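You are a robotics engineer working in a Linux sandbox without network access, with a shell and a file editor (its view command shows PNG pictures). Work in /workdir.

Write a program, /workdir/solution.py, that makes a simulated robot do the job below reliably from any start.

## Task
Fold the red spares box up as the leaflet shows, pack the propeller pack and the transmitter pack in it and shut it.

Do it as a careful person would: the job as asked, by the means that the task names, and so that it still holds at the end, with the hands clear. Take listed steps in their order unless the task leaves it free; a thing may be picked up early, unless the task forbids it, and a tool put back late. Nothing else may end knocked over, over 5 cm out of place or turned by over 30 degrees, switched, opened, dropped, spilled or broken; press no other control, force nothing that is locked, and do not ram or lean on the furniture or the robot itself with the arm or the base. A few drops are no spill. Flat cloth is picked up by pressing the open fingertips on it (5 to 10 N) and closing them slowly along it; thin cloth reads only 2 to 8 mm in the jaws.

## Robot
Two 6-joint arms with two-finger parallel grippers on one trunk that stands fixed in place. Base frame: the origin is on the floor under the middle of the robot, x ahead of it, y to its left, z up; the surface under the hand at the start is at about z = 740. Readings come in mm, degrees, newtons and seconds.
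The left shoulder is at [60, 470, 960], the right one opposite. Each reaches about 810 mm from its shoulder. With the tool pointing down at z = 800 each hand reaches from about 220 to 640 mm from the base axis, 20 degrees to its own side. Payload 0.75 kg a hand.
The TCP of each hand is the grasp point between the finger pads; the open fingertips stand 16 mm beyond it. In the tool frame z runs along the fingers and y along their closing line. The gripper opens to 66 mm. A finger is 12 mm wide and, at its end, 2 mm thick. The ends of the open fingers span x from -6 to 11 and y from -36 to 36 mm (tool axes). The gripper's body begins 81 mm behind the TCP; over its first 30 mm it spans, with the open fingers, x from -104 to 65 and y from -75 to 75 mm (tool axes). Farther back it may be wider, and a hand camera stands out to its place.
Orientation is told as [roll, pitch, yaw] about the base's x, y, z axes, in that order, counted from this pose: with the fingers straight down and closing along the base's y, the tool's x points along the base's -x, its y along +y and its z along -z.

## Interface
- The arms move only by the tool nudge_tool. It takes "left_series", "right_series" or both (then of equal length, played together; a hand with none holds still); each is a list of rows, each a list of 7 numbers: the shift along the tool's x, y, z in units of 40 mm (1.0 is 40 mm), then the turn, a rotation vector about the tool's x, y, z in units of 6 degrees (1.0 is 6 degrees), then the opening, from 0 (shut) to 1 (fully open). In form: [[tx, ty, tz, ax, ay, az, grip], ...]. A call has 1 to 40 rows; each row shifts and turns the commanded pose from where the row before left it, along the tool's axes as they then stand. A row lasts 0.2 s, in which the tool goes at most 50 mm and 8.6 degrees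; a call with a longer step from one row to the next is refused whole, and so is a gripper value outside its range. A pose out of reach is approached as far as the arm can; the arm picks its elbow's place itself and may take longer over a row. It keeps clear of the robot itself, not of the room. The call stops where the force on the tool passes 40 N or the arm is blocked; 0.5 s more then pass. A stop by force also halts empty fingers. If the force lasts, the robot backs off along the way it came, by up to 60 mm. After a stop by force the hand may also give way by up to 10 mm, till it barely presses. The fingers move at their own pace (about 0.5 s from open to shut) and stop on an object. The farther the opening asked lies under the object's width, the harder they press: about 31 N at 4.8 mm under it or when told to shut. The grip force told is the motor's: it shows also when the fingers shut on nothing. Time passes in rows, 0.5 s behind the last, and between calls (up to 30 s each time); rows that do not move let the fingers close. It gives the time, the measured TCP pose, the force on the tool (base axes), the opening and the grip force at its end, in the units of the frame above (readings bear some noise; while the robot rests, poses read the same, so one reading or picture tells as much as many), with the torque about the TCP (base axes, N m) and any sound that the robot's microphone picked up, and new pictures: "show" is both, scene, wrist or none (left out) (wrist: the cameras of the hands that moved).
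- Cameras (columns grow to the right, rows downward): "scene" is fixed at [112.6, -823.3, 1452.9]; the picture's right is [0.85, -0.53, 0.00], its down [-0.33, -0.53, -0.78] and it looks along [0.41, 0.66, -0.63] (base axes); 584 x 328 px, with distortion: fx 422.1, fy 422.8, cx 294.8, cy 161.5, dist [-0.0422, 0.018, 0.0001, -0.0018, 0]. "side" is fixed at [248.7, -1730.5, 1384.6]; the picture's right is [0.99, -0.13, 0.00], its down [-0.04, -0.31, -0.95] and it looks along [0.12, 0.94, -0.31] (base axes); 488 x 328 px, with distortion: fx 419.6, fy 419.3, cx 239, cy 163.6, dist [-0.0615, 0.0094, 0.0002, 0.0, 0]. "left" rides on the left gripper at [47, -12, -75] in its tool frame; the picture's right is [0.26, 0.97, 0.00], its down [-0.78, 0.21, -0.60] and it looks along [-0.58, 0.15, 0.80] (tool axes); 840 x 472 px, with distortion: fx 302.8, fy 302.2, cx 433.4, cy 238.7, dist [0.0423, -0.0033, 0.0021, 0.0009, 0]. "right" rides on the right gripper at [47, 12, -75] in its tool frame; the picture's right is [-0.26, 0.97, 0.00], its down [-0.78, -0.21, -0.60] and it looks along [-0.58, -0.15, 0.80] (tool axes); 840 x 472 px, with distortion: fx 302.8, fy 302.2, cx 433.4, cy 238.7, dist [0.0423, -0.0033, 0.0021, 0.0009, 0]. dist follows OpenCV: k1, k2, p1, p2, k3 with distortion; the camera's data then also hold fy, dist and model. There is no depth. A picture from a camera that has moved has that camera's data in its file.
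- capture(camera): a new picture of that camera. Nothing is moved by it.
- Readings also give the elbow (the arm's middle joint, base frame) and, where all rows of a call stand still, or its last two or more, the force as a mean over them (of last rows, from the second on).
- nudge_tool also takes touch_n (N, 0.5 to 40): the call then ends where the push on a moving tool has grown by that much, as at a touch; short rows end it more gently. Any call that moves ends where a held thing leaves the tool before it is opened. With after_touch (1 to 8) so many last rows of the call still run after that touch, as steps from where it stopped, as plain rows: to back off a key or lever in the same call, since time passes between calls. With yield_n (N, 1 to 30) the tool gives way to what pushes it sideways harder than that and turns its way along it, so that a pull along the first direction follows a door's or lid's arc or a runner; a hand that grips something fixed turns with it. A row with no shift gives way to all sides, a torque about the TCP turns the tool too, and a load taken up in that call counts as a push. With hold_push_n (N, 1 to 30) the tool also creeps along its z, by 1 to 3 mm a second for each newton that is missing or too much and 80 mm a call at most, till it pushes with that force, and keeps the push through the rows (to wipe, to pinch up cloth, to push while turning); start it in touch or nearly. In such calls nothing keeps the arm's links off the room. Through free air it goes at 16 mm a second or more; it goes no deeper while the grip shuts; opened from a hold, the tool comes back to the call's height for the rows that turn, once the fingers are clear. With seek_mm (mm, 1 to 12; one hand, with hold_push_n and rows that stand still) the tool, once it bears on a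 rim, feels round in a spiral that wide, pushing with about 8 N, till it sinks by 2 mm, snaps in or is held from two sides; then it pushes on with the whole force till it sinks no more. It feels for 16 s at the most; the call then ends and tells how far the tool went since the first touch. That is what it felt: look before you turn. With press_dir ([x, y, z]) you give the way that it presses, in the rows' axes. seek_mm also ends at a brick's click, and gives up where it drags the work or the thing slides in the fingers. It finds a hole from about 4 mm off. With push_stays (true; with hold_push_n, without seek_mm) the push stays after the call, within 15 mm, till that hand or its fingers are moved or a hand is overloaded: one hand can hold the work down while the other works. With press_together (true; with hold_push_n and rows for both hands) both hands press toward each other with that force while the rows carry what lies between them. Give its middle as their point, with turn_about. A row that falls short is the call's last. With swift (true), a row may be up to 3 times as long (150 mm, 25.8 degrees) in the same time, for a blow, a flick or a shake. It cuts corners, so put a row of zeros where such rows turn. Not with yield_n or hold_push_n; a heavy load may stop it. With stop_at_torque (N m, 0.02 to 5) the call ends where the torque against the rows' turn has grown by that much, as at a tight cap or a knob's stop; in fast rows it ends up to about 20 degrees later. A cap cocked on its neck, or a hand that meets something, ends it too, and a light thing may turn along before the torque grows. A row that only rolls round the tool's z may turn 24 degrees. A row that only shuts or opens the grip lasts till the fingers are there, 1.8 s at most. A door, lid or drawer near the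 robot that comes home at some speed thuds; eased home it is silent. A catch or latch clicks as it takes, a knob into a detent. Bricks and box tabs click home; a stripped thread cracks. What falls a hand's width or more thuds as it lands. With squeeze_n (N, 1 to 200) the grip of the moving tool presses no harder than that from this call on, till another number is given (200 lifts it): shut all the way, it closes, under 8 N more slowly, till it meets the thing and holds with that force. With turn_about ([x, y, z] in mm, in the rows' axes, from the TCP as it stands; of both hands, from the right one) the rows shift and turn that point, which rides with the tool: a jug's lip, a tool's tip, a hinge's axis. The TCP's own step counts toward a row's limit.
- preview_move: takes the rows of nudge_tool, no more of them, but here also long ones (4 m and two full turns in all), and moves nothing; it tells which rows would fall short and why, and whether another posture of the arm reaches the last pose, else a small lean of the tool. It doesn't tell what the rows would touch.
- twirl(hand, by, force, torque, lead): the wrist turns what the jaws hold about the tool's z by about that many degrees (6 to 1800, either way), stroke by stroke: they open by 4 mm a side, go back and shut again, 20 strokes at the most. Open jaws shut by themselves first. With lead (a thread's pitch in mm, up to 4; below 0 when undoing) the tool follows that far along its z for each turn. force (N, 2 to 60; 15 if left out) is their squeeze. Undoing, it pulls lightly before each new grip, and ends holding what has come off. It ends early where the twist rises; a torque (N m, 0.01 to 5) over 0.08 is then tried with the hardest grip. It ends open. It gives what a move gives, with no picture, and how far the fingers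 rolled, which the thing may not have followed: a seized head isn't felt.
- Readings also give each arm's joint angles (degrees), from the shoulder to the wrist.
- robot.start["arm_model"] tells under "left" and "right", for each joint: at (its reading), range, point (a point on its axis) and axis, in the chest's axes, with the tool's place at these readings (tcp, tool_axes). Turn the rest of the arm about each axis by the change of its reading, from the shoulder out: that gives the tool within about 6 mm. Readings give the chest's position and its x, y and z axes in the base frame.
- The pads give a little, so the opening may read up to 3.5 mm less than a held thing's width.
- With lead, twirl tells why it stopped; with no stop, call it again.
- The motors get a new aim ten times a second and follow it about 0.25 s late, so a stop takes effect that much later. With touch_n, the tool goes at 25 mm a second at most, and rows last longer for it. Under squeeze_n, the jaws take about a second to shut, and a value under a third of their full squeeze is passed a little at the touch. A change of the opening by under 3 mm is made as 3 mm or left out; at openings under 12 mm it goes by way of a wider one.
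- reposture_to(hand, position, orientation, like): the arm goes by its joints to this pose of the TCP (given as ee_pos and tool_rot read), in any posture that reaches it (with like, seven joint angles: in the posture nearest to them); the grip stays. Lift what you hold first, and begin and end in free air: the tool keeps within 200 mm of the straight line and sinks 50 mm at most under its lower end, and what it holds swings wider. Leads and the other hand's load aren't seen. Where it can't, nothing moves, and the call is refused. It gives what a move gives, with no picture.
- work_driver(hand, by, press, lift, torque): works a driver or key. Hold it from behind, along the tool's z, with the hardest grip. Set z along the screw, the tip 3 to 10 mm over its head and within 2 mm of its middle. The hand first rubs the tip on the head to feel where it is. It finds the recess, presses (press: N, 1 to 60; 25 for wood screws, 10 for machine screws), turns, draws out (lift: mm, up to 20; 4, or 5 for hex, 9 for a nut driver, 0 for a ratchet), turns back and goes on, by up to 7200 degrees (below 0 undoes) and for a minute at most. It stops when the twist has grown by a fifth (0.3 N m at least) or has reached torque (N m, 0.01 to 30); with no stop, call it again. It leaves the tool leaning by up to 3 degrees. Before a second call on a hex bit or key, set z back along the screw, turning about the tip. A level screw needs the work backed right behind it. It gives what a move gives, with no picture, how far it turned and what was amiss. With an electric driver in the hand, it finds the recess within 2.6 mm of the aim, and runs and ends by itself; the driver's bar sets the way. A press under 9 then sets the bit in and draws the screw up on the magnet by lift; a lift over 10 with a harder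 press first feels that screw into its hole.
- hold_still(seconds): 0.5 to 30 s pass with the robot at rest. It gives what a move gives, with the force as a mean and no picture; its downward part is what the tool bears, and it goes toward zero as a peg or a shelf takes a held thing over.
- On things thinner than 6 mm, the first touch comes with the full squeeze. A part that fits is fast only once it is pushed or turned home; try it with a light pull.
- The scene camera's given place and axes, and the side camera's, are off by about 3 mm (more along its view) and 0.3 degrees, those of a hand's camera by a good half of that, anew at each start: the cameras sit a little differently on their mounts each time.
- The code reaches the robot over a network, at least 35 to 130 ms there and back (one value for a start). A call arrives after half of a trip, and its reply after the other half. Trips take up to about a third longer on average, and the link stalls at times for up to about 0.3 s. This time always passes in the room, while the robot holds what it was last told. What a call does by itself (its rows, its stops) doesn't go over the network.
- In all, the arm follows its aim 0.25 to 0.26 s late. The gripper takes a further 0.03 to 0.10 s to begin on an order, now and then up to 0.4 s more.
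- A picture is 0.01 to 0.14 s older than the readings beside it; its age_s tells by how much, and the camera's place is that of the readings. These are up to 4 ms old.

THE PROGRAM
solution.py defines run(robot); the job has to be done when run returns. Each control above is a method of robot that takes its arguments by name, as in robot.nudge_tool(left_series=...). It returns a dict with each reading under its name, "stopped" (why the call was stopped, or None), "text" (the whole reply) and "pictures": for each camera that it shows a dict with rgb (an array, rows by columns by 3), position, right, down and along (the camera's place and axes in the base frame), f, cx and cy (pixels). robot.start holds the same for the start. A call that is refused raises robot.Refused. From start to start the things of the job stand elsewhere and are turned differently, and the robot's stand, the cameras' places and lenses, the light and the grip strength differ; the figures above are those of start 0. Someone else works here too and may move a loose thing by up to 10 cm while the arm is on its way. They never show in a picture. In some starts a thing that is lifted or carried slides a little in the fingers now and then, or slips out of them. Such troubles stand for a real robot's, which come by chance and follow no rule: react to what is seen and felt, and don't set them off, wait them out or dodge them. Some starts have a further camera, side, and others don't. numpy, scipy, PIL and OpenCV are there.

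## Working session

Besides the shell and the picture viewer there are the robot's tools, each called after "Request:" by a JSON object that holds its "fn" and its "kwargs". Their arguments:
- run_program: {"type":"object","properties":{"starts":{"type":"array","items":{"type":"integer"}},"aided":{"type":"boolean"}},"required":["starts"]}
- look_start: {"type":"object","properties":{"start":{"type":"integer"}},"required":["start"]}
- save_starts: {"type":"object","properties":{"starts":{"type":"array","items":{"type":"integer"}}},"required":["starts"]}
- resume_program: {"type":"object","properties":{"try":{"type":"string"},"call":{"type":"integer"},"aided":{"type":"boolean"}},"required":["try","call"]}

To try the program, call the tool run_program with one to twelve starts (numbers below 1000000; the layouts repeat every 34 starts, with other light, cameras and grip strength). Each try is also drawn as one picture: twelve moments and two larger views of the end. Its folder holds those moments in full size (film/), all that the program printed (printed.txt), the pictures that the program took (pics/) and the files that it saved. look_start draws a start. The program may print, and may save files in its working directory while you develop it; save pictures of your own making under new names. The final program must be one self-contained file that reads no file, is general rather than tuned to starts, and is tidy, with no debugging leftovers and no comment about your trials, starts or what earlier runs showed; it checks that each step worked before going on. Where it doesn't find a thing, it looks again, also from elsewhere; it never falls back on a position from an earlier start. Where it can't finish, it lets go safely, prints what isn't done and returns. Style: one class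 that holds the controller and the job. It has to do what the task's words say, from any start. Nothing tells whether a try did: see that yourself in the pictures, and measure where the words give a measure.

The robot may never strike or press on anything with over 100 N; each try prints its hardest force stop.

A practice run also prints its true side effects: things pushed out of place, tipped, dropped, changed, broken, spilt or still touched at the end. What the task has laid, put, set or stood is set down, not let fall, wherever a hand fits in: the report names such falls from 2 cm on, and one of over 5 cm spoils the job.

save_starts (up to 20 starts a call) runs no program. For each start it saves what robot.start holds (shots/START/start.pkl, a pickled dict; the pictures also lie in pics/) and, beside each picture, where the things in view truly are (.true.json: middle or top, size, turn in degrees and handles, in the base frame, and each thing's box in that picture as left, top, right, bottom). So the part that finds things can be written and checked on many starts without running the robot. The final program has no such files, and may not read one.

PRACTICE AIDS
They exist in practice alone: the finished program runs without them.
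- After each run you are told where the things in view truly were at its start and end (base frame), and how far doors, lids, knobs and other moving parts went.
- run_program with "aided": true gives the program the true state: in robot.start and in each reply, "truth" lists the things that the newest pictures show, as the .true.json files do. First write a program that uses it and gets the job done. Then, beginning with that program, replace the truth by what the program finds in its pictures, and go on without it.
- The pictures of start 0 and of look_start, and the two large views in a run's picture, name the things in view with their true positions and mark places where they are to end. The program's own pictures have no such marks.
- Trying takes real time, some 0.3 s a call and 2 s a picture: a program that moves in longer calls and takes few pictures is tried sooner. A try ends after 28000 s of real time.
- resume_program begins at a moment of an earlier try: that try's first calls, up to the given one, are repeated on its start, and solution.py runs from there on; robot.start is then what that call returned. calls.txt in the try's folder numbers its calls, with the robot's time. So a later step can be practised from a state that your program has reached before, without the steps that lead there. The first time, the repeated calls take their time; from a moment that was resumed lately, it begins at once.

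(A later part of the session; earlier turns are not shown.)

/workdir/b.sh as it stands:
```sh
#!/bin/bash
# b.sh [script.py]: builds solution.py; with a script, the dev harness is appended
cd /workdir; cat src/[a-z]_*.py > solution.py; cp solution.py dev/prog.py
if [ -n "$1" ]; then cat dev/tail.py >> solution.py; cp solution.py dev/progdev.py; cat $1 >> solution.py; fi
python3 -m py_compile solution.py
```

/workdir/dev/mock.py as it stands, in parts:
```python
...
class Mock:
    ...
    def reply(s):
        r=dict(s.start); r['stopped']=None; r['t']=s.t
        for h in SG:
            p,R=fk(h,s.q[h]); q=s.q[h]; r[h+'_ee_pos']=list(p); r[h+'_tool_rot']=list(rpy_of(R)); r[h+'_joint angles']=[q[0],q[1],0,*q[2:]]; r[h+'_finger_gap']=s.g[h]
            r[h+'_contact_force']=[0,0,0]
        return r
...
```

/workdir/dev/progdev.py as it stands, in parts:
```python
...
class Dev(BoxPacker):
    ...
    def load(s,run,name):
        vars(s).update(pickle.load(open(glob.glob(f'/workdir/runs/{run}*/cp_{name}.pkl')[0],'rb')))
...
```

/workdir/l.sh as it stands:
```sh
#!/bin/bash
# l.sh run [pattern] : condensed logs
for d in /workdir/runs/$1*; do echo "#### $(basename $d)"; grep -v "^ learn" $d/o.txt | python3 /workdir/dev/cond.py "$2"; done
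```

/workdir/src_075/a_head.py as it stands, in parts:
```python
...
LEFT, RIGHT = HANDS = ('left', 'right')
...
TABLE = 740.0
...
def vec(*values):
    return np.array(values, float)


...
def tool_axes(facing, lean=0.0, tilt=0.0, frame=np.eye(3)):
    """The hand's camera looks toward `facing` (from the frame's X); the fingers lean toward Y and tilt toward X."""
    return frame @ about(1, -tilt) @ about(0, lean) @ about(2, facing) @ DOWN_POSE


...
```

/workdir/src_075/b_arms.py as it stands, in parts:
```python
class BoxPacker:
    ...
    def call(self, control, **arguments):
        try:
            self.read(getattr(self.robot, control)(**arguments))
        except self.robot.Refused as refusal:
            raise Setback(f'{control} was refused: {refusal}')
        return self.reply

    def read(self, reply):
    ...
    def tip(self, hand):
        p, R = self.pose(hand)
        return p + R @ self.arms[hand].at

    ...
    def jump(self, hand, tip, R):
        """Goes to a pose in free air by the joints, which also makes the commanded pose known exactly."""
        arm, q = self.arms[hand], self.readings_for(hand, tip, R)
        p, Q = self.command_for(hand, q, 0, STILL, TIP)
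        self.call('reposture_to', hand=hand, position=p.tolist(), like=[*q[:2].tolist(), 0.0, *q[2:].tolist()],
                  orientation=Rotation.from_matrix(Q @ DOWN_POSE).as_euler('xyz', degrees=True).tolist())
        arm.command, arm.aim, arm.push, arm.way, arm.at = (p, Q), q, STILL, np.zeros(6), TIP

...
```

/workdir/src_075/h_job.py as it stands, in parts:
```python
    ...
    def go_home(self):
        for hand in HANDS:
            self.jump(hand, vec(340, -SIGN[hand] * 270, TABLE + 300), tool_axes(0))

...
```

```bash
cd /workdir && cat dev/cond.py; cat /tmp/w.py; cat dev/tail.py | head -120; grep -H "Setback" runs/075_*/o.txt | cut -c1-260
```

```text
import sys,re
full=sys.argv[1] if len(sys.argv)>1 else ''; buf=[]; k=0
def flush(tag):
    global buf
    if full and str(k) in full.split(','): print('\n'.join(l[:170] for l in buf)); print(tag)
    else:
        out=[]; last=None
        for l in buf:
            if l.startswith(' see'):
                m=re.match(r' see (\d+) (\w) (FAILED)? ?(\d+)/(\d+) \[(.*?)\] e\[(.*?)\](.*)',l); e=[float(x) for x in m[7].split()] if m else [0,0,0]
                if not m: out.append(l[:60]); continue
                a=[x for x in m[8].split()]; keep=[]
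                for x in a:
                    mm=re.match(r'(\w+)=(-?\d+)/(-?\d+|nan)',x)
                    if not mm: keep.append(x)
                    elif mm[3]=='nan' or abs(int(mm[2])-int(mm[3]))>4: keep.append(x)
                    elif abs(int(mm[3]))>3: keep.append(mm[1]+mm[3])
                t=' '.join(keep)+(' FAILED' if m[3] else '')+(f' e{e}' if max(abs(e[0]),abs(e[1]))>6 or abs(e[2])>2 else '')
                out.append('.' if t==last or not t else t); last=t
            elif l.startswith(' pack'):
                m=re.search(r'\] \[(.*?)\]',l); e=[abs(float(x)) for x in m[1].split()] if m else [9]
                out.append(l.split()[2][0] if max(e)<6 else l.strip())
            elif l.startswith(' pinch'): out.append('p'+l.split()[-1])
            else: out.append(re.sub(r"[\[\]',]",'',l.strip())[:150])
        print(tag,' | '.join(out))
    buf=[]
for l in sys.stdin:
    if l.startswith('  ~') and not (full and str(k) in full.split(',')): continue
    l=l.rstrip()
    if l.startswith('=='): w=l.split(); flush(f'{w[1]}@{w[4]}'); k+=1
    else: buf.append(l)
if buf: flush('end')
def spy(s):
    ro=s.roll_over; sg=s.set_gap; go=s.go; on=[0]
    def log(tag):
        R=s.pose(LEFT)[1]; z=s.axes().T@R[:,2]
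        print(f"  ~{s.n} {tag} tip{np.round(s.local(s.tip(LEFT))+vec(0,81.5,0))[1:]} l{np.degrees(np.arctan2(z[1],-z[2])):.0f} g{s.arms[LEFT].gap:.1f}/{s.reply['left_grip_force']:.0f} F{np.round(s.arms[LEFT].force@s.axes())[1:]} fw{s.ang('front wall'):.0f} wt{s.ang('wall top'):.0f} iw{s.ang('inner wall'):.0f}",s.err())
    def roll(path): ro(path); log('roll')
    def gap(*a,**k):
        sg(*a,**k)
        if on[0]: log('gap')
    def go2(h,*w,**k):
        go(h,*w,**k)
        if on[0] and (k.get('twist')==2 or w[0].get('gap')==30): log('lean')
    cf=s.clamp_front
    def clamp():
        on[0]=1
        try: cf()
        finally: on[0]=0
    s.roll_over=roll; s.set_gap=gap; s.go=go2; s.clamp_front=clamp
    mk=s.mark
    def mark(name):
        keep={k:vars(s).pop(k) for k in ('roll_over','set_gap','go','clamp_front','mark')}
        mk(name); vars(s).update(keep)
    s.mark=mark
def script(s): spy(s); whole(s)


# ======== dev harness ========
import sys, pickle, glob, time, traceback
from scipy.spatial import cKDTree
np.set_printoptions(suppress=True, precision=1, linewidth=220)
TRUE = {'right side':'near side','left side':'far side','right front ear':'near front ear','left front ear':'far front ear','right back ear':'near back ear','left back ear':'far back ear','right lid wing':'near wing','left lid wing':'far wing','lid flap':'flap'}
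SH = {n:''.join(w[0] for w in n.split()) if n not in ('lid','flap','far wing') else {'far wing':'fwi'}.get(n,n) for n in CREASES}
def _box(x,y,z,d=6):
    g=[np.linspace(a,b,max(2,int(abs(b-a)/d)+1)) for a,b in (x,y,z)]; P=np.stack(np.meshgrid(*g,indexing='ij'),-1); m=np.ones(P.shape[:3],bool); m[1:-1,1:-1,1:-1]=False
    return P[m]
_BODY={h:np.vstack([_box((-22,22),(-76,76),(-70,-82)),_box((-32,28),(-76,76),(-82,-100)),_box((-35,20),(-20,20),(-100,-125)),_box((-100,-60),(-27,27),(-88,-128)),_box((-60,-35),(-15,15),(-105,-122)),
      _box((20,62),(SIGN[h]*2,SIGN[h]*22),(-67,-86)),_box((-35,32),(-33,33),(-125,-225))]) for h in HANDS}
_F={}
def cloud(h,q,g):
    p,R,ax,pt=forward(h,q); g=int(round(g))
    if g not in _F:
        out=[]
        for z in np.arange(16.8,-70,-4):
            f=lambda v:np.interp(-z,[-16.8,35,50,70],v); x0,x1,y0,y1=f([-2.8,-23,-28,-20]),f([7.3,22,28,20]),f([0,4,5,6]),f([1.3,24,27,27])
            for s in (1,-1): out.append(_box((x0,x1),(s*(g/2+y0),s*(g/2+y1)),(z,z),4))
        _F[g]=np.unique(np.vstack(out),axis=0)
    d=unit(pt[3]-pt[2]); a=unit(np.cross(d,UP)); b=np.cross(d,a)
    fore=np.array([pt[2]+d*t+(a*cos(w)+b*sin(w))*(38 if t>200 else 30) for t in range(0,301,10) for w in range(0,360,30)])
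    return np.vstack([p+_F[g]@R.T,p+_BODY[h]@R.T,fore])
LAST=[None]; _fit=fit_box
def fit_box(*a):
    LAST[0]=_fit(*a); return LAST[0]
class Dev(BoxPacker):
    def __init__(s,robot):
        s.T={}; s.n=0; s.views=[]; s.t0=time.process_time(); sys.stdout=s.out=open('o.txt','w',buffering=1); super().__init__(robot)
    def read(s,r):
        super().read(r); s.fresh=set()
        for t in r.get('truth',[]):
            n=t['name'].replace('red spares ','').replace('box ',''); n=TRUE.get(n,n); s.T[n]=t; s.fresh.add(n)
        for k in r:
            if 'reach' in k or k=='heard': print('   !',s.n,k[:22],str(r[k])[:110])
        if r.get('stopped'): print('   ! STOP',s.n,r['stopped'][:110],[f.name for f in traceback.extract_stack()[-9:-4]])
    def call(s,control,**a):
        s.n+=1; r=super().call(control,**a)
        if control!='capture':
            for h in HANDS:
                if np.linalg.norm(r.get(h+'_contact_force',0))>33: print(f'   ! {s.n} F{h[0]}',vec(*r[h+'_contact_force']),[f.name for f in traceback.extract_stack()[-6:-3]])
            c={h:cloud(h,A.q+s.errors[h][:6],A.gap) for h,A in s.arms.items()}
            d=cKDTree(c[LEFT]).query(c[RIGHT],distance_upper_bound=60)[0].min()
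            if d<8: print(f'   ! {s.n} HH{d:.0f}',[f.name for f in traceback.extract_stack()[-7:-3]])
        return r
    def true_place(s):
        b=s.T['box']; return vec(*b['centre'][:2],b['yaw'])
    def ang(s,n): return s.T.get(n,{}).get('now',np.nan)
    def err(s):
        if 'box' not in s.T: return ''
        e=s.place-s.true_place(); e[2]=wrap(e[2]); return f'e{e}'+(f" t{s.T['box']['tilt']}" if s.T['box'].get('tilt') else '')
    def snapshot(s,hand):
        v=super().snapshot(hand); v.n=s.n; v.rgb=s.reply['pictures'][hand]['rgb']
        s.views.append(dict(n=s.n,hand=hand,reply={k:x for k,x in s.reply.items() if k not in ('pictures','text')},pic={k:x for k,x in s.reply['pictures'][hand].items() if k!='rgb'},
                            errors=dict(s.errors),place=s.place.copy(),angles=dict(s.angles),T=dict(s.T),arms={h:(A.q.copy(),A.gap) for h,A in s.arms.items()}))
        return v
    def learn(s,view):
        ok=super().learn(view)
        if s.verbose or not ok: print(' learn',view.n,view.hand[0],ok,f'{LAST[0].agree.sum()}/{len(LAST[0].agree)}',s.errors[view.hand][:9],s.err())
        return ok
    verbose=False
    def track(s,views,ranges):
        s.views[-1]['track']=([v.n for v in views],ranges); ok=super().track(views,ranges); names=set(ranges)
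        print(' see',views[-1].n,views[-1].hand[0],'' if ok else 'FAILED',f'{LAST[0].agree.sum()}/{len(LAST[0].agree)}',s.place,s.err(),' '.join(f'{SH[n]}={s.angles[n]:.0f}/{s.ang(n):.0f}' for n in CREASES if n in names or n in s.fresh and abs(s.angles[n]-s.ang(n))>4))
        return ok
    def spot_pack(s,name,views,*a,**k):
        ok=super().spot_pack(name,views,*a,**k); t=s.T.get(name); e=''
        if ok and t: e=s.packs[name]-vec(*t['centre'][:2],t['yaw']); e[2]=wrap(e[2],180)
        print(' pack',views[-1].n,name[:4],s.packs[name] if ok else 'NOT FOUND',e); return ok
    def jump(s,hand,tip,R):
        if s.n>3: print('   jump',s.n,hand,[f.name for f in traceback.extract_stack()[-5:-1]])
        super().jump(hand,tip,R)
    def pinch(s,hand,name,*a,**k):
        super().pinch(hand,name,*a,**k); print(f' pinch {s.n} level {s.arms[hand].level[2]:.1f}')
    def mark(s,name):
        pickle.dump({k:v for k,v in vars(s).items() if k not in ('robot','out','views','reply','t0')},open(f'cp_{name}.pkl','wb')); print(f'== {name} at call {s.n} t={s.reply.get("t")} cpu={time.process_time()-s.t0:.0f}')
    def load(s,run,name):
        vars(s).update(pickle.load(open(glob.glob(f'/workdir/runs/{run}*/cp_{name}.pkl')[0],'rb')))
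    def save(s): pickle.dump(s.views,open('views.pkl','wb'))
def whole(s,first=0):
    for k,(text,step) in enumerate(s.steps()):
        if k<first: continue
        if not s.persist(text,step): break
        s.mark(str(k))
def run(robot):
    s=Dev(robot)
    try: script(s)
    except Setback as e: print('SETBACK',s.n,e)
    except Exception: traceback.print_exc(file=sys.stdout)
    s.save()
runs/075_start15/o.txt:Setback in "fold the near side": the box does not follow the hands
runs/075_start15/o.txt:Setback in "fold and lock the front wall": the front wall does not lock
runs/075_start20/o.txt:Setback in "fold the far side": stopped in row 4 (right hand): the force on the tool passed its limit at 40 N (the readings are from after the stop); the commanded pose is now the measured one
runs/075_start7/o.txt:Setback in "fold the near wing": stopped in row 7 (right hand): the force on the tool passed its limit at 40 N (the readings are from after the stop); the commanded pose is now the measured one
```

```bash
cd /workdir && ./l.sh 075_start15 4 | sed -n '5,40p' | cut -c1-200; echo; ./l.sh 075_start15 | sed -n '6p;9p' | cut -c1-1200
```

```text
3@250 . | p0.7 | fs9 | p0.5 | fs16 | . | . | fs16 | fs54 | fs90 ffe-27 fbe-27
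 see 254 r  159/172 [351.4 -77.  174.5] e[-3.6 -1.  -0.5]
 see 268 r  169/179 [353.8 -74.3 179.2] e[-3.2 -1.3 -0.8]
 see 275 r  164/172 [374.9 -75.8 178.7] e[-3.1 -0.8 -1.3]
 see 279 r  329/341 [375.2 -76.2 178.8] e[-2.8 -1.2 -1.2] ns=0/0 nfe=-0/0 nbe=-0/0
   ! 282 right hand out of reac row 2 (row 2: the arm would meet the robot's body; short by 3.0 mm and 0.0 degrees)
 pinch 292 level -3.5
 see 296 r  329/336 [374.2 -73.9 178.9] e[-2.8 -0.9 -1.1] ns=-0/0 nfe=-0/0 nbe=0/0
 pinch 309 level -7.5
 see 313 r  328/335 [379.6 -70.6 178.2] e[-3.4 -1.6 -0.8] ns=-0/0 nfe=-0/0 nbe=-0/0
 pinch 326 level -11.5
 see 330 r  327/335 [384.7 -66.5 177.7] e[-3.3 -1.5 -0.3] ns=-0/0 nfe=-0/0 nbe=-0/0
 pinch 343 level -15.5
 see 347 r  327/338 [391.4 -62.7 176.7] e[-2.6 -0.7 -0.3] ns=-0/0 nfe=-0/0 nbe=-0/0
 pinch 360 level -18.6
 see 364 r  325/332 [398.2 -60.1 175.6] e[-2.8 -2.1 -0.4] ns=0/0 nfe=-1/0 nbe=-1/0
 pinch 378 level -21.2
 see 382 r  323/337 [404.3 -57.5 174.6] e[-2.7 -1.5 -0.4] ns=-0/0 nfe=-1/0 nbe=-1/0
 see 386 r  166/169 [404.3 -56.9 174.5] e[-2.7 -0.9 -0.5]
 see 400 r  169/182 [381.1 -55.5 180.4] e[-2.9 -0.5 -0.6]
 see 407 r  178/192 [381.4 -55.4 180.3] e[-2.6 -0.4 -0.7]
 see 414 r  172/192 [381.4 -55.8 180.3] e[-2.6 -0.8 -0.7]
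 see 421 r  179/192 [380.9 -56.1 180.4] e[-3.1 -1.1 -0.6]
 see 428 r  176/192 [381.  -56.7 180.4] e[-3.  -0.7 -0.6]
 see 435 r  177/191 [380.9 -57.1 180.3] e[-3.1 -1.1 -0.7]
 see 442 r  178/191 [380.1 -58.2 180.3] e[-2.9 -0.2 -0.7]
 see 449 r  173/190 [380.2 -58.8 180.3] e[-2.8 -0.8 -0.7]
 see 456 r  175/190 [380.2 -59.  180.3] e[-2.8 -1.  -0.7]
 see 463 r  174/189 [380.  -59.9 180.3] e[-3.  -0.9 -0.7]
 see 470 r  175/189 [379.5 -60.9 180.3] e[-3.5 -0.9 -0.7]
Setback in "fold the near side": the box does not follow the hands
   jump 479 left ['whole', 'persist', 'let_go', 'go_home']
   jump 480 right ['whole', 'persist', 'let_go', 'go_home']
 see 485 r  355/363 [379.2 -63.5 180.3] e[-2.8 -1.5 -0.7] ns=-0/0 nfe=-0/0 nbe=0/0
 pinch 498 level -17.2
 see 502 r  336/346 [382.9 -63.  180.6] e[-3.1 -1.  -0.4] ns=-0/0 nfe=-0/0 nbe=0/0

4@551 . | . | . | . | ! 282 right hand out of reac row 2 (row 2: the arm would meet the robots body; short by 3.0 mm and 0.0 degrees) | p-3.5 | . | p-7.5 | . | p-11.5 | . | p-15.5 | . | p-18.6 | . | p-21.2 | . | . | . | . | . | . | . | . | . | . | . | . | . | Setback in "fold the near side": the box does not follow the hands | jump 479 left whole persist let_go go_home | jump 480 right whole persist let_go go_home | . | p-17.2 | . | p-13.2 | ns10 | ns48 | ns84 nfe-8 nbe-8
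7@990 . | . | . | . | p0.6 | iw6 | ! 702 Fl -5.  13.4 30.5 tip_up go2 go | p0.5 | iw=6/11 | p0.2 | iw=11/17 | . | . | iw=12/17 | iw18 | iw=10/18 | iw18 | . | . | iw=10/18 | iw=11/18 | fw4 iw=10/18 | Setback in "fold and lock the front wall": the front wall does not lock | jump 909 left whole persist let_go go_home | jump 910 right whole persist let_go go_home | fw5 iw=12/18 | fw34 iw18 | . | . | fw34 iw=12/18 | fw90 wt=98/74 iw=89/104 nfe=85/90 | ! 983 heard click click | fw89 wt88 iw=99/92
```

```bash
cd /workdir && for s in 7 20; do ./l.sh 075_start$s | grep -a "STOP" | cut -c1-900; done; grep -c pinch runs/075_*/o.txt; tail -qn1 runs/075_*/o.txt
```

```text
9@685 . | . | . | p1.2 | . | ! STOP 625 stopped in row 7 (right hand): the force on the tool passed its limit at 40 N (the readings are from after the pinch pinch go2 go move | Setback in "fold the near wing": stopped in row 7 (right hand): the force on the tool passed its limit at 40 N (the readings are from after the stop); | jump 629 left whole persist let_go go_home | jump 630 right whole persist let_go go_home | nw8 | p1.1 | nw21 | nw51 | nw96
3@263 . | p1.2 | fs8 | p1.3 | fs10 | . | . | fs10 | ! STOP 220 stopped in row 4 (right hand): the force on the tool passed its limit at 40 N (the readings are from after the pinch tip_up go2 go move | Setback in "fold the far side": stopped in row 4 (right hand): the force on the tool passed its limit at 40 N (the readings are from after the stop);  | jump 224 left whole persist let_go go_home | jump 225 right whole persist let_go go_home | . | fs48 | fs88 ffe-18 fbe-18
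runs/075_start14/o.txt:8
runs/075_start15/o.txt:22
runs/075_start16/o.txt:7
runs/075_start17/o.txt:7
runs/075_start18/o.txt:10
runs/075_start19/o.txt:11
runs/075_start2/o.txt:10
runs/075_start20/o.txt:9
runs/075_start21/o.txt:9
runs/075_start4/o.txt:8
runs/075_start6/o.txt:7
runs/075_start7/o.txt:10
== 15 at call 803 t=None cpu=109
== 15 at call 1439 t=None cpu=209
== 15 at call 791 t=None cpu=193
== 15 at call 809 t=None cpu=106
== 15 at call 857 t=None cpu=113
== 15 at call 944 t=None cpu=121
== 15 at call 856 t=None cpu=112
== 15 at call 881 t=None cpu=119
== 15 at call 888 t=None cpu=116
== 15 at call 847 t=None cpu=109
== 15 at call 805 t=None cpu=108
== 15 at call 900 t=None cpu=117
```

```bash
cd /workdir && grep -a -h "out of reac" runs/07*/o.txt runs/06*/o.txt | cut -c1-170 | head -20; ls runs/075_start15 | head -30; sed -n '280,286p' runs/075_start15/calls.txt | cut -c1-300; grep -a -n "out of reac" -l runs/*/o.txt runs/*/printed.txt 2>/dev/null | tr '\n' ' '
```

```text
   ! 84 right hand out of reac row 1 (row 1: the arm would meet the robot's body; short by 6.0 mm and 1.0 degrees)
   ! 127 left hand out of reach row 6 (row 6: the arm would meet the robot's body; short by 3.0 mm and 0.0 degrees)
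   ! 148 right hand out of reac row 2 (row 2: the arm would meet the robot's body; short by 12.0 mm and 0.0 degrees)
   ! 149 right hand out of reac row 1 (row 1: the arm would meet the robot's body; short by 15.0 mm and 1.0 degrees)
   ! 156 right hand out of reac row 1 (row 1: the arm would meet the robot's body; short by 10.0 mm and 0.0 degrees)
   ! 157 right hand out of reac row 1 (row 1: the arm would meet the robot's body; short by 14.0 mm and 1.0 degrees)
   ! 158 right hand out of reac row 1 (row 1: the arm would meet the robot's body; short by 5.0 mm and 0.0 degrees)
   ! 159 right hand out of reac row 1 (row 1: the arm would meet the robot's body; short by 4.0 mm and 0.0 degrees)
   ! 164 right hand out of reac row 1 (row 1: the arm would meet the robot's body; short by 6.0 mm and 0.0 degrees)
   ! 165 right hand out of reac row 1 (row 1: the arm would meet the robot's body; short by 16.0 mm and 1.0 degrees)
   ! 166 right hand out of reac row 1 (row 1: the arm would meet the robot's body; short by 7.0 mm and 0.0 degrees)
   ! 167 right hand out of reac row 1 (row 1: the arm would meet the robot's body; short by 4.0 mm and 0.0 degrees)
   ! 172 right hand out of reac row 1 (row 1: the arm would meet the robot's body; short by 9.0 mm and 0.0 degrees)
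   ! 173 right hand out of reac row 1 (row 1: the arm would meet the robot's body; short by 15.0 mm and 1.0 degrees)
   ! 174 right hand out of reac row 1 (row 1: the arm would meet the robot's body; short by 5.0 mm and 0.0 degrees)
   ! 175 right hand out of reac row 1 (row 1: the arm would meet the robot's body; short by 3.0 mm and 0.0 degrees)
   ! 180 right hand out of reac row 1 (row 1: the arm would meet the robot's body; short by 11.0 mm and 0.0 degrees)
   ! 181 right hand out of reac row 1 (row 1: the arm would meet the robot's body; short by 13.0 mm and 1.0 degrees)
   ! 182 right hand out of reac row 1 (row 1: the arm would meet the robot's body; short by 8.0 mm and 0.0 degrees)
   ! 188 right hand out of reac row 1 (row 1: the arm would meet the robot's body; short by 10.0 mm and 0.0 degrees)
calls.txt
cp_0.pkl
cp_1.pkl
cp_10.pkl
cp_11.pkl
cp_12.pkl
cp_13.pkl
cp_14.pkl
cp_15.pkl
cp_2.pkl
cp_3.pkl
cp_4.pkl
cp_5.pkl
cp_6.pkl
cp_7.pkl
cp_8.pkl
cp_9.pkl
film
film.png
o.txt
pics
printed.txt
solution.py
views.pkl
280 561.4 s nudge_tool
281 563.4 s nudge_tool
282 564.5 s nudge_tool
283 565.9 s nudge_tool
284 568.1 s nudge_tool
285 569.5 s nudge_tool
286 570.9 s nudge_tool
runs/008_start17/o.txt runs/010_start17/o.txt runs/023_start17/o.txt runs/037_start17/o.txt runs/054_start7/o.txt runs/055_start0/o.txt runs/055_start17/o.txt runs/055_start7/o.txt runs/059_start0/o.txt runs/059_start20/o.txt runs/059_start3/o.txt runs/059_start32/o.txt runs/059_start5/o.txt runs/060_start0/o.txt runs/060_start1/o.txt runs/060_start11/o.txt runs/060_start13/o.txt runs/060_start20/o.txt runs/060_start22/o.txt runs/060_start31/o.txt runs/063_start3/o.txt runs/064_start11/o.txt runs/064_start31/o.txt runs/065_start31/o.txt runs/069_start13/o.txt runs/073_start6/o.txt runs/075_start15/o.txt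 
```

```bash
cd /workdir && python3 - <<'E'
import pickle,sys
sys.path.insert(0,'dev')
import numpy as np
np.set_printoptions(suppress=True,precision=1,linewidth=200)
import glob
for r in sorted(glob.glob('runs/07[35]_start*')):
    try: c=pickle.load(open(r+'/cp_3.pkl','rb'))
    except Exception as e: print(r,e); continue
    o=c['obstacles']; d=pickle.load(open(r+'/cp_4.pkl','rb'))
    m=np.abs(o[:,1]+130)<200
    print(r[5:], 'foot', o[m,0].min() if m.any() else None, 'y', o[:,1].min() if len(o) else 0, o[:,1].max() if len(o) else 0,'minx',o[:,0].min() if len(o) else 0, 'place3',c['place'],'place4',d['place'], d['station'], [np.round(a.level[2],1) for a in d['arms'].values()])
E
```

```text
073_start0 foot 634.0 y -528.0 -36.0 minx 634.0 place3 [382.7 -78.9 180.9] place4 [446.9 -77.2 181.1] (440.0, -80) [np.float64(0.0), np.float64(0.7)]
073_start1 foot 598.0 y -456.0 36.0 minx 598.0 place3 [379.5 -78.6 174. ] place4 [437.8 -74.9 180.2] (433.0, -80) [np.float64(0.0), np.float64(1.0)]
073_start10 foot 578.0 y -468.0 60.0 minx 578.0 place3 [359.2 -84.2 175. ] place4 [431.1 -75.5 181. ] (413.0, -80) [np.float64(0.0), np.float64(0.7)]
073_start12 foot 658.0 y -460.0 24.0 minx 658.0 place3 [382.5 -78.7 175.9] place4 [451.  -73.9 182.2] (440.0, -80) [np.float64(0.0), np.float64(1.3)]
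073_start19 foot 538.0 y -560.0 28.0 minx 538.0 place3 [363.1 -72.7 176.5] place4 [401.9 -77.  181.5] (396.0, -80) [np.float64(0.0), np.float64(1.6)]
073_start2 foot 542.0 y -496.0 24.0 minx 530.0 place3 [348.3 -77.7 173.9] place4 [411.2 -76.  179.4] (396.0, -80) [np.float64(0.0), np.float64(1.0)]
073_start3 foot 578.0 y -356.0 96.0 minx 578.0 place3 [367.6 -76.1 177. ] place4 [423.4 -78.1 177.1] (413.0, -80) [np.float64(0.0), np.float64(0.6)]
073_start4 foot 650.0 y -436.0 48.0 minx 642.0 place3 [365.  -86.5 176.8] place4 [455.1 -73.7 181.4] (440.0, -80) [np.float64(0.0), np.float64(0.4)]
runs/073_start6 [Errno 2] No such file or directory: 'runs/073_start6/cp_3.pkl'
073_start7 foot 550.0 y -700.0 -152.0 minx 546.0 place3 [353.8 -88.6 175. ] place4 [413.7 -73.6 181.1] (396.0, -80) [np.float64(0.0), np.float64(0.3)]
073_start8 foot 574.0 y -576.0 -8.0 minx 554.0 place3 [365.7 -83.5 174.9] place4 [418.8 -74.2 179.9] (409.0, -80) [np.float64(0.0), np.float64(0.9)]
073_start9 foot 650.0 y -344.0 84.0 minx 650.0 place3 [370.4 -84.2 179.9] place4 [452.2 -75.5 179.8] (440.0, -80) [np.float64(0.0), np.float64(0.6)]
075_start14 foot 642.0 y -328.0 100.0 minx 638.0 place3 [379.9 -78.7 178.9] place4 [447.3 -78.7 179.9] (440.0, -80) [np.float64(0.0), np.float64(0.3)]
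075_start15 foot 526.0 y -504.0 52.0 minx 514.0 place3 [351.4 -76.8 174.5] place4 [393.2 -59.9 181.5] (396.0, -80) [np.float64(0.0), np.float64(-13.2)]
075_start16 foot 598.0 y -604.0 -20.0 minx 562.0 place3 [358.1 -95.5 172.8] place4 [441.3 -75.  179. ] (433.0, -80) [np.float64(0.0), np.float64(1.2)]
075_start17 foot 582.0 y -424.0 76.0 minx 578.0 place3 [376.  -77.1 174.7] place4 [422.6 -78.3 179.3] (417.0, -80) [np.float64(0.0), np.float64(0.5)]
075_start18 foot 570.0 y -512.0 12.0 minx 570.0 place3 [381.4 -76.6 180.6] place4 [408.7 -76.5 182.2] (405.0, -80) [np.float64(0.0), np.float64(0.6)]
075_start19 foot 538.0 y -560.0 32.0 minx 538.0 place3 [361.8 -77.3 176.6] place4 [417.  -74.6 178.3] (396.0, -80) [np.float64(0.0), np.float64(1.6)]
075_start2 foot 546.0 y -496.0 24.0 minx 530.0 place3 [351.8 -81.3 175.3] place4 [410.5 -77.8 180.1] (396.0, -80) [np.float64(0.0), np.float64(1.3)]
075_start20 foot 614.0 y -252.0 180.0 minx 602.0 place3 [363.3 -79.3 174. ] place4 [451.3 -76.1 179.9] (440.0, -80) [np.float64(0.0), np.float64(0.3)]
075_start21 foot 662.0 y -464.0 0.0 minx 662.0 place3 [385.5 -76.3 175.3] place4 [455.1 -72.1 182.9] (440.0, -80) [np.float64(0.0), np.float64(0.8)]
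075_start4 foot 650.0 y -436.0 48.0 minx 642.0 place3 [374.6 -85.1 176.1] place4 [461.2 -73.1 183.4] (440.0, -80) [np.float64(0.0), np.float64(1.0)]
075_start6 foot 514.0 y -348.0 100.0 minx 514.0 place3 [328.1 -76.2 174.6] place4 [394.5 -76.6 180.7] (396.0, -80) [np.float64(0.0), np.float64(0.5)]
075_start7 foot 550.0 y -700.0 -148.0 minx 546.0 place3 [363.  -84.  171.2] place4 [419.5 -75.9 179.6] (396.0, -80) [np.float64(0.0), np.float64(0.6)]
```

```bash
cd /workdir && cat > /tmp/p.py <<'E'
def script(s):
    s.load('075_start15','3'); s.read(s.robot.start); s.go_home()
    R=tool_axes(90,0,0)
    s.jump(RIGHT,vec(330,-130,TABLE+30),R)
    def show(tag):
        r=s.reply; print(tag,r['t'] if 't' in r else '',s.arms[RIGHT].read[0],{k:v for k,v in r.items() if 'reach' in k or k=='stopped'})
    show('start')
    def rows(d,n): return [[*(R.T@vec(*d)/40),0,0,0,1.0]]*n
    s.call('nudge_tool',right_series=rows((-10,0,0),10)+rows((0,0,10),3)); show('in+up'); print(s.reply['text'][:900]); print(s.reply.keys())
    s.call('nudge_tool',right_series=rows((10,0,0),10)); show('back')
    s.jump(RIGHT,vec(330,-130,TABLE+30),R); show('start')
    s.call('nudge_tool',right_series=rows((-10,0,0),10)+rows((10,0,0),10)); show('in and back')
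    for y in -80,-130,-200,-280:
      for tilt in 5,0:
        R=tool_axes(90,0,tilt)
        s.jump(RIGHT,vec(330,y,TABLE+3),R)
        s.call('nudge_tool',right_series=rows((-5,0,0),22)); show(f'y{y} tilt{tilt} tip{s.tip(RIGHT)}')
        s.call('nudge_tool',right_series=rows((5,0,5),8))
E
sed -i 's/TABLE+3),R)/TABLE+12),R)/' /tmp/p.py; ./b.sh /tmp/p.py
```

```text
(no output)
```

Request:
{"fn": "resume_program", "kwargs": {"try": "runs/075_start15", "call": 2, "aided": true}}

```text
start 15: the program ran to its end; ended at 75 s after 31 calls; force stops 0; side effects: none; picture: runs/076_start15/film.png
truly, at the start (base frame, mm): red spares box middle [329.0, -73.0, 741.0], turned 144.0 degrees; propeller pack middle [356.0, 269.0, 749.0], turned -176.0 degrees; red spares box inside top [328.0, -74.0, 743.0], turned 144.0 degrees; transmitter pack middle [537.0, 142.0, 749.0], turned 128.0 degrees; red spares box right side middle [238.0, -8.0, 741.0], turned to 0.0 degrees (shut 90.0, open 0.0); red spares box back wall middle [266.0, -160.0, 741.0], turned to -0.0 degrees (shut 90.0, open 0.0); red spares box right back ear middle [176.0, -95.0, 741.0], turned to 0.0 degrees (shut 90.0, open 0.0); red spares box front wall middle [391.0, 14.0, 741.0], turned to -0.0 degrees (shut 90.0, open 0.0); red spares box right front ear middle [300.0, 80.0, 741.0], turned to -0.0 degrees (shut 90.0, open 0.0); red spares box inner wall middle [425.0, 61.0, 741.0], turned to -0.0 degrees (shut 90.0, open 0.0); red spares box wall top middle [408.0, 38.0, 741.0], turned to -0.0 degrees (shut 90.0, open 0.0); red spares box left side middle [420.0, -138.0, 741.0], turned to -0.0 degrees (shut 90.0, open 0.0); red spares box left back ear middle [358.0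, -225.0, 741.0], turned to 0.0 degrees (shut 90.0, open 0.0); red spares box left front ear middle [482.0, -51.0, 741.0], turned to -0.0 degrees (shut 90.0, open 0.0); red spares box lid middle [207.0, -243.0, 741.0], turned to -0.0 degrees (shut 90.0, open 0.0); red spares box right lid wing middle [122.0, -187.0, 741.0], turned to 0.0 degrees (shut 90.0, open 0.0)
truly, at the end (base frame, mm): red spares box middle [248.0, -73.0, 742.0], turned 141.0 degrees; propeller pack middle [356.0, 269.0, 749.0], turned -176.0 degrees; red spares box inside top [247.0, -74.0, 743.0], turned 141.0 degrees; transmitter pack middle [537.0, 142.0, 749.0], turned 128.0 degrees; red spares box left back ear middle [267.0, -226.0, 742.0], turned to 0.1 degrees (shut 90.0, open 0.0); red spares box left lid wing middle [192.0, -302.0, 742.0], turned to 0.0 degrees (shut 90.0, open 0.0); red spares box left side middle [335.0, -143.0, 742.0], turned to 0.0 degrees (shut 90.0, open 0.0); red spares box back wall middle [180.0, -156.0, 742.0], turned to -0.0 degrees (shut 90.0, open 0.0); red spares box lid middle [116.0, -235.0, 742.0], turned to -0.0 degrees (shut 90.0, open 0.0); red spares box lid flap middle [54.0, -310.0, 741.0], turned to -0.0 degrees (shut 90.0, open 0.0); red spares box left front ear middle [402.0, -60.0, 742.0], turned to 0.0 degrees (shut 90.0, open 0.0); red spares box front wall middle [315.0, 11.0, 742.0], turned to 0.0 degrees (shut 90.0, open 0.0); red spares box right side middle [161.0, -2.0, 742.0], turned to 0.1 degrees (shut 90.0, open 0.0); red spares box wall top middle [334.0, 33.0, 742.0], turned to 0.0 degrees (shut 90.0, open 0.0); red spares box inner wall middle [352.0, 55.0, 742.0], turned to 0.0 degrees (shut 90.0, open 0.0); leaflet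 middle [642.0, -196.0, 873.0], turned -100.0 degrees
truly, parts that move: red spares box right side turns from 90 (shut) to 0 (open) degrees: 0 at the start, 0 to 0.1 on the way, 0.1 at the end; red spares box back wall turns from 90 (shut) to 0 (open) degrees: -0 at the start, -0 to -0 on the way, -0 at the end; red spares box right back ear turns from 90 (shut) to 0 (open) degrees: 0 at the start, 0 to 0.1 on the way, 0 at the end; red spares box front wall turns from 90 (shut) to 0 (open) degrees: -0 at the start, -0 to -0 on the way, 0 at the end; red spares box right front ear turns from 90 (shut) to 0 (open) degrees: -0 at the start, -0 to -0 on the way, -0 at the end; red spares box inner wall turns from 90 (shut) to 0 (open) degrees: -0 at the start, -0 to -0 on the way, 0 at the end; red spares box wall top turns from 90 (shut) to 0 (open) degrees: -0 at the start, -0 to -0 on the way, 0 at the end; red spares box left side turns from 90 (shut) to 0 (open) degrees: -0 at the start, -0 to -0 on the way, 0 at the end
```

```bash
cd /workdir && grep -av "^   !" runs/076_start15/o.txt | cut -c1-600
```

```text
   jump 250 left ['<module>', 'run', 'script', 'go_home']
   jump 251 right ['<module>', 'run', 'script', 'go_home']
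   jump 252 right ['_run_code', '<module>', 'run', 'script']
start 6.3 [ 335.1 -117.4  795.4] {'stopped': None}
in+up 9.0 [ 238.4 -127.   775.2] {'stopped': None, 'right hand out of reach, approached as far as the arm can': "row 10 (row 10: the arm would meet the robot's body; short by 6.0 mm and 0.0 degrees)"}
t: 9.0
left_ee_pos: [344.2, 271.9, 1054.4]
left_tool_rot: [0.2, 1.3, 0.9]
left_contact_force: [2.4, -2.1, -1.3]
left_torque: [-0.11, -0.18, -0.05]
left_finger_gap: 66.0
left_grip_force: 0.0
left_joint angles: [34.5, -1.7, 0.0, 93.1, 0.6, 89.8, 35.4]
left_elbow: [102.2, 440.9, 1262.0]
right_ee_pos: [238.4, -127.0, 775.2]
right_tool_rot: [-1.6, 0.4, 92.6]
right_contact_force: [3.9, 7.3, -4.9]
right_torque: [-0.19, 0.11, -0.04]
right_finger_gap: 66.0
right_grip_force: 0.0
right_joint angles: [63.4, 26.7, 0.0, 112.2, -2.5, 40.7, -27.5]
right_elbow: [144.0, -301.9, 1200.8]
right hand out of reach, approached as far as the arm can: row 10 (row 10: the arm would meet the robot's body; short by 6.0 mm and 0.0 degrees)
right joints allow a turn about the tool's z of: [0.0, 0.0]
chest position: [-0.0, 0.0, 960.1]
chest axes: [[1.0, 0.0, 0.0], [0.0, 1.0, 0.0], [0.0, 0.0, 1.0]]
dict_keys(['stopped', 'text', 't', 'left_ee_pos', 'left_tool_rot', 'left_contact_force', 'left_torque', 'left_finger_gap', 'left_grip_force', 'left_joint angles', 'left_elbow', 'right_ee_pos', 'right_tool_rot', 'right_contact_force', 'right_torque', 'right_finger_gap', 'right_grip_force', 'right_joint angles', 'right_elbow', 'right hand out of reach, approached as far as the arm can', "right joints allow a turn about the tool's z of", 'chest position', 'chest axes', 'truth', 'pictures'])
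back 11.6 [ 336.3 -120.1  791.1] {'stopped': None}
   jump 255 right ['_run_code', '<module>', 'run', 'script']
start 12.4 [ 335.  -118.8  791. ] {'stopped': None}
in and back 15.1 [ 237.7 -127.   775.9] {'stopped': None, 'right hand out of reach, approached as far as the arm can': "row 10 (row 10: the arm would meet the robot's body; short by 5.0 mm and 0.0 degrees)"}
   jump 257 right ['_run_code', '<module>', 'run', 'script']
y-80 tilt5 tip[255.  -86.5 746. ] 20.5 [252.  -75.4 761.5] {'stopped': None, 'right hand out of reach, approached as far as the arm can': "row 18 (row 18: the arm would meet the robot's body; short by 5.0 mm and 0.0 degrees)"}
   jump 260 right ['_run_code', '<module>', 'run', 'script']
y-80 tilt0 tip[246.1 -88.1 743. ] 28.1 [245.4 -77.7 758.1] {'stopped': None, 'right hand out of reach, approached as far as the arm can': "row 19 (row 19: the arm would meet the robot's body; short by 3.0 mm and 0.0 degrees)"}
   jump 263 right ['_run_code', '<module>', 'run', 'script']
y-130 tilt5 tip[ 261.9 -135.4  745.8] 35.3 [ 259.8 -124.3  761.4] {'stopped': None, 'right hand out of reach, approached as far as the arm can': "row 16 (row 16: the arm would meet the robot's body; short by 5.0 mm and 0.0 degrees)"}
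   jump 266 right ['_run_code', '<module>', 'run', 'script']
y-130 tilt0 tip[ 245.9 -137.9  743.2] 43.1 [ 245.8 -127.6  758.5] {'stopped': None, 'right hand out of reach, approached as far as the arm can': "row 20 (row 20: the arm would meet the robot's body; short by 5.0 mm and 0.0 degrees)"}
   jump 269 right ['_run_code', '<module>', 'run', 'script']
y-200 tilt5 tip[ 262.1 -205.6  746.1] 50.0 [ 261.1 -194.5  761.8] {'stopped': None, 'right hand out of reach, approached as far as the arm can': "row 15 (row 15: the arm would meet the robot's body; short by 4.0 mm and 0.0 degrees)"}
   jump 272 right ['_run_code', '<module>', 'run', 'script']
y-200 tilt0 tip[ 238.7 -207.4  743.8] 58.0 [ 240.  -197.3  759.2] {'stopped': None, 'right hand out of reach, approached as far as the arm can': "row 20 (row 20: the arm would meet the robot's body; short by 5.0 mm and 0.0 degrees)"}
   jump 275 right ['_run_code', '<module>', 'run', 'script']
y-280 tilt5 tip[ 259.6 -286.4  746.2] 65.2 [ 260.4 -275.7  762. ] {'stopped': None, 'right hand out of reach, approached as far as the arm can': "row 16 (row 16: the arm would meet the robot's body; short by 5.0 mm and 0.0 degrees)"}
   jump 278 right ['_run_code', '<module>', 'run', 'script']
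y-280 tilt0 tip[ 237.2 -287.4  745.9] 73.1 [ 240.1 -277.7  761.4] {'stopped': None, 'right hand out of reach, approached as far as the arm can': "row 20 (row 20: the arm would meet the robot's body; short by 5.0 mm and 0.0 degrees)"}
```

```bash
cd /workdir && ls shots | wc -l; python3 - <<'E'
import json,glob,numpy as np
out=[]
for s in range(34):
    L=None;B=None
    for f in glob.glob(f'shots/{s}/pics/*.true.json')+glob.glob(f'shots/{s}/*.true.json'):
        d=json.load(open(f)); d=d if isinstance(d,list) else d.get('things',d)
        for t in d:
            if t['name']=='leaflet': L=t
            if t['name']=='red spares box': B=t
    out.append((s,L and (np.round(L['centre'][:2]).tolist(),round(L['yaw']),L.get('size')),B and (np.round(B['centre'][:2]).tolist(),round(B['yaw']))))
for o in sorted(out,key=lambda o:o[1][0][0] if o[1] else 0)[:16]: print(o)
E
./l.sh 075_start6 4 | sed -n '5,20p' | cut -c1-150
```

```text
34
(0, None, ([416.0, -175.0], -149))
(1, None, ([435.0, -259.0], 149))
(2, None, ([337.0, -56.0], 145))
(3, None, ([403.0, -62.0], 159))
(4, None, ([373.0, -287.0], 172))
(5, None, ([394.0, -178.0], -154))
(6, None, ([334.0, -41.0], 156))
(8, None, ([327.0, -109.0], 155))
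(9, None, ([406.0, -132.0], -155))
(11, None, ([455.0, -167.0], -159))
(12, None, ([446.0, -74.0], 172))
(13, None, ([464.0, 21.0], 179))
(14, None, ([369.0, -49.0], -176))
(15, None, ([329.0, -73.0], 144))
(16, None, ([368.0, -221.0], 173))
(17, None, ([361.0, -15.0], 180))
3@192 . | p0.5 | fs10 | fs50 | fs91 ffe-31 fbe-31
 see 196 r  145/157 [328.4 -75.9 174.6] e[2.4 3.1 0.6]
 see 210 r  152/159 [331.6 -75.1 179.4] e[1.6 2.9 0.4]
 see 217 r  164/171 [378.5 -77.8 178.5] e[2.5 3.2 0.5]
 see 221 r  321/345 [378.7 -78.2 178.6] e[2.7 2.8 0.6] ns=-0/0 nfe=-0/0 nbe=-0/0
 pinch 236 level 0.5
 see 240 r  322/336 [390.3 -78.3 178. ] e[ 2.3  2.7 -0. ] ns=14/14 nfe=-1/-0 nbe=0/0
 see 255 r  325/326 [393.9 -76.6 179.9] e[ 1.9  3.4 -0.1] ns=51/50 nfe=-0/-0 nbe=1/0
 see 272 r  335/341 [394.5 -76.6 180.7] e[2.5 3.4 0.7] ns=89/89 nfe=-23/-24 nbe=-23/-24
4@272
5@316 . | . | nbe-24 fbe-31 | nbe90 fbe89
6@360 . | . | nfe-24 ffe-28 | nfe86 ffe86
7@480 . | . | . | p0.3 | iw9 | p0.3 | iw12 | fw46 iw15 | ! 454 heard click click | fw90 wt=89/80 iw99 | wt=89/80 | . | fw90 wt=90/80 iw99
8@544 . | . | . | p0.5 | fwi13 | fwi50 | fwi97
9@610 . | . | . | p0.6 | nw17 | nw49 | nw97
10@660 . | . | . | p0.5 | flap17 | flap52
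```

```bash
cd /workdir && for r in 063_start3 064_start11 064_start31 065_start31 069_start13 073_start6; do echo "## $r"; grep -a -B1 -A1 "out of reac" runs/$r/o.txt | cut -c1-150 | head -12; grep -a "^==" runs/$r/o.txt | awk '{printf "%s@%s ",$2,$5}'; echo; done
```

```text
## 063_start3
  463 lean tip[11. 51.] l-20 g0.0/19 F[-12.  17.] fw67 wt83 iw30 e[ 0.3 24.1  0.8] t2
   ! 464 left hand out of reach row 1 (row 1: joint 2 at its end (1 is at the shoulder); short by 8.0 mm and 2.0 degrees)
  464 lean tip[ 9. 51.] l-20 g0.0/19 F[ 8. 22.] fw67 wt83 iw30 e[ 0.3 24.1  0.8] t4

## 064_start11
 see 635 r  285/289 [440.2  52.1 177.5] e[-1.8  6.1  0.5] nw=15/17
   ! 640 left hand out of reach row 6 (row 6: joint 2 at its end (1 is at the shoulder); short by 11.0 mm and 1.0 degrees)
   ! 643 left hand out of reach row 1 (row 1: joint 2 at its end (1 is at the shoulder); short by 9.0 mm and 1.0 degrees)
   ! 644 left hand out of reach row 1 (row 1: joint 2 at its end (1 is at the shoulder); short by 7.0 mm and 0.0 degrees)
   jump 647 right ['review', 'look', 'view_from', 'travel']
 see 651 r  282/286 [440.5  53.4 178.6] e[-1.5  6.4  0.6] nw=15/16
   ! 659 left hand out of reach row 2 (row 2: joint 2 at its end (1 is at the shoulder); short by 4.0 mm and 1.0 degrees)
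   ! 660 left hand out of reach row 1 (row 1: joint 2 at its end (1 is at the shoulder); short by 8.0 mm and 0.0 degrees)
   jump 662 left ['persist', 'fold_wing', 'withdraw', 'travel']
--
 see 802 r  297/307 [435.2  53.5 184.7] e[-1.8  6.5  0.7] nw=71/104
   ! 807 left hand out of reach row 6 (row 6: joint 2 at its end (1 is at the shoulder); short by 7.0 mm and 1.0 degrees)
0@40 1@142 2@229 3@283 4@348 5@399 6@443 7@537 8@601 9@2056 10@2217 11@2255 12@2289 13@2323 14@2379 
## 064_start31
 see 731 r  288/291 [ 448.7   53.7 -183.4] e[1.7 1.7 0.6] nw=15/13
   ! 736 left hand out of reach row 5 (row 5: joint 2 at its end (1 is at the shoulder); short by 11.0 mm and 1.0 degrees)
   ! 739 left hand out of reach row 1 (row 1: joint 2 at its end (1 is at the shoulder); short by 9.0 mm and 1.0 degrees)
   ! 740 left hand out of reach row 1 (row 1: joint 2 at its end (1 is at the shoulder); short by 6.0 mm and 0.0 degrees)
   jump 742 left ['persist', 'fold_wing', 'withdraw', 'travel']
--
 see 748 r  284/288 [ 447.7   55.7 -181.9] e[1.7 1.7 0.1] nw=14/14
   ! 753 left hand out of reach row 4 (row 4: joint 2 at its end (1 is at the shoulder); short by 11.0 mm and 1.0 degrees)
   ! 756 left hand out of reach row 1 (row 1: joint 2 at its end (1 is at the shoulder); short by 9.0 mm and 1.0 degrees)
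   ! 757 left hand out of reach row 1 (row 1: joint 2 at its end (1 is at the shoulder); short by 6.0 mm and 0.0 degrees)
   jump 759 left ['persist', 'fold_wing', 'withdraw', 'travel']
--
0@34 1@91 2@262 3@352 4@435 5@479 6@523 7@621 8@684 
## 065_start31
 see 589 l  318/344 [ 339.5  -79.1 -175.2] e[0.5 1.9 0.8] fw=4/-0 wt=-1/0 iw=11/18 ffe=85/90
   ! 612 left hand out of reach row 2 (row 2: joint 2 at its end (1 is at the shoulder); short by 4.0 mm and 2.0 degrees)
   ! 612 heard click, click
0@34 1@81 2@244 3@334 4@413 5@457 6@501 7@618 8@786 9@850 10@898 11@936 12@970 13@1004 14@1039 
## 069_start13
  340 lean tip[3. 4.] l-7 g9.1/22 F[-1.  1.] fw90 wt74 iw106 e[3.1 0.3 0.2]
   ! 341 left hand out of reach row 1 (row 1: the arm would meet the other arm; short by 7.0 mm and 2.0 degrees)
  341 lean tip[3. 4.] l-7 g9.1/21 F[-11.   2.] fw90 wt74 iw106 e[3.1 0.3 0.2]
   ! 342 left hand out of reach row 1 (row 1: the arm would meet the other arm; short by 10.0 mm and 3.0 degrees)
  342 lean tip[3. 4.] l-7 g9.1/21 F[-10.   1.] fw90 wt74 iw106 e[3.1 0.3 0.2]
   ! 343 left hand out of reach row 1 (row 1: the arm would meet the other arm; short by 11.0 mm and 3.0 degrees)
  343 lean tip[3. 5.] l-7 g9.1/20 F[-9.  1.] fw90 wt74 iw106 e[3.1 0.3 0.2]

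## 073_start6
 see 76 r  118/136 [334.3 -36.4 156.5] e[0.3 4.6 0.5] 
   ! 84 right hand out of reac row 1 (row 1: the arm would meet the robot's body; short by 6.0 mm and 1.0 degrees)
 see 90 r  123/135 [291.1 -42.9 165.6] e[0.1 5.1 0.6] 
--
 see 118 r  112/129 [245.6 -37.7 171.7] e[0.6 4.3 0.7] 
   ! 127 left hand out of reach row 6 (row 6: the arm would meet the robot's body; short by 3.0 mm and 0.0 degrees)
 see 132 r  111/125 [234.2 -36.4 173.4] e[0.2 3.6 0.4] 
 see 146 r  111/119 [226.  -29.1 176.3] e[-0.   3.9  0.3] 
   ! 148 right hand out of reac row 2 (row 2: the arm would meet the robot's body; short by 12.0 mm and 0.0 degrees)
   ! 149 right hand out of reac row 1 (row 1: the arm would meet the robot's body; short by 15.0 mm and 1.0 degrees)
   jump 152 right ['carry', 'look', 'view_from', 'travel']
 see 154 r  105/119 [226.1 -28.5 176.4] e[0.1 4.5 0.4] 
0@34 1@72 
```

```bash
cd /workdir && cat dev/sub.py; python3 -m pyflakes --version; python3 -m black --version; ./b.sh; awk 'length>120' solution.py | wc -l; grep -n "furthest" src/*.py | cut -c1-170; awk 'length>120 {print FILENAME":"FNR": "length}' src/*.py | tr '\n' ' '
```

```text
def sub(p,*pairs):
    p='/workdir/'+p; s=open(p).read()
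    for a,b in pairs:
        assert s.count(a)==1,(p,a,s.count(a)); s=s.replace(a,b)
    open(p,'w').write(s)
def between(p,start,end,new):
    p='/workdir/'+p; s=open(p).read(); i=s.index(start); j=s.index(end,i+1) if end else len(s)
    open(p,'w').write(s[:i]+new+s[j:])
50
src/d_carry.py:19:    def furthest(self, y, heading):
src/d_carry.py:55:            path.append(vec(min(path[-1][0], self.furthest(self.place[1], heading + angle / 8)), self.place[1], heading))
src/d_carry.py:83:            target = vec(min(x if straight else np.clip(self.place[0], 360, 440), self.furthest(y, self.place[2])), y)
src/d_carry.py:89:                self.haul(vec(min(x, self.furthest(y, 180)), y), np.clip(angle, -45, 45))
src/a_head.py:197: 126 src/a_head.py:235: 122 src/a_head.py:341: 129 src/a_head.py:363: 125 src/a_head.py:392: 132 src/b_arms.py:85: 125 src/b_arms.py:96: 128 src/b_arms.py:112: 125 src/b_arms.py:129: 128 src/b_arms.py:155: 129 src/c_see.py:23: 142 src/c_see.py:27: 127 src/c_see.py:44: 121 src/c_see.py:54: 130 src/c_see.py:63: 137 src/c_see.py:75: 129 src/c_see.py:178: 121 src/c_see.py:186: 121 src/d_carry.py:28: 133 src/d_carry.py:35: 127 src/d_carry.py:55: 121 src/d_carry.py:65: 122 src/d_carry.py:67: 130 src/d_carry.py:68: 121 src/e_folds.py:17: 122 src/e_folds.py:66: 124 src/e_folds.py:68: 134 src/e_folds.py:71: 123 src/e_folds.py:123: 137 src/e_folds.py:179: 140 src/e_folds.py:181: 136 src/e_folds.py:191: 125 src/e_folds.py:196: 123 src/e_folds.py:198: 131 src/e_folds.py:224: 121 src/f_lid.py:11: 123 src/f_lid.py:31: 126 src/f_lid.py:39: 126 src/f_lid.py:45: 122 src/f_lid.py:71: 144 src/f_lid.py:87: 133 src/f_lid.py:93: 121 src/f_lid.py:96: 143 src/f_lid.py:97: 123 src/f_lid.py:102: 148 src/f_lid.py:104: 132 src/g_packs.py:10: 121 src/g_packs.py:39: 136 src/g_packs.py:41: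 130 src/g_packs.py:65: 121 
python3.13: No module named pyflakes
python3.13: No module named black
```

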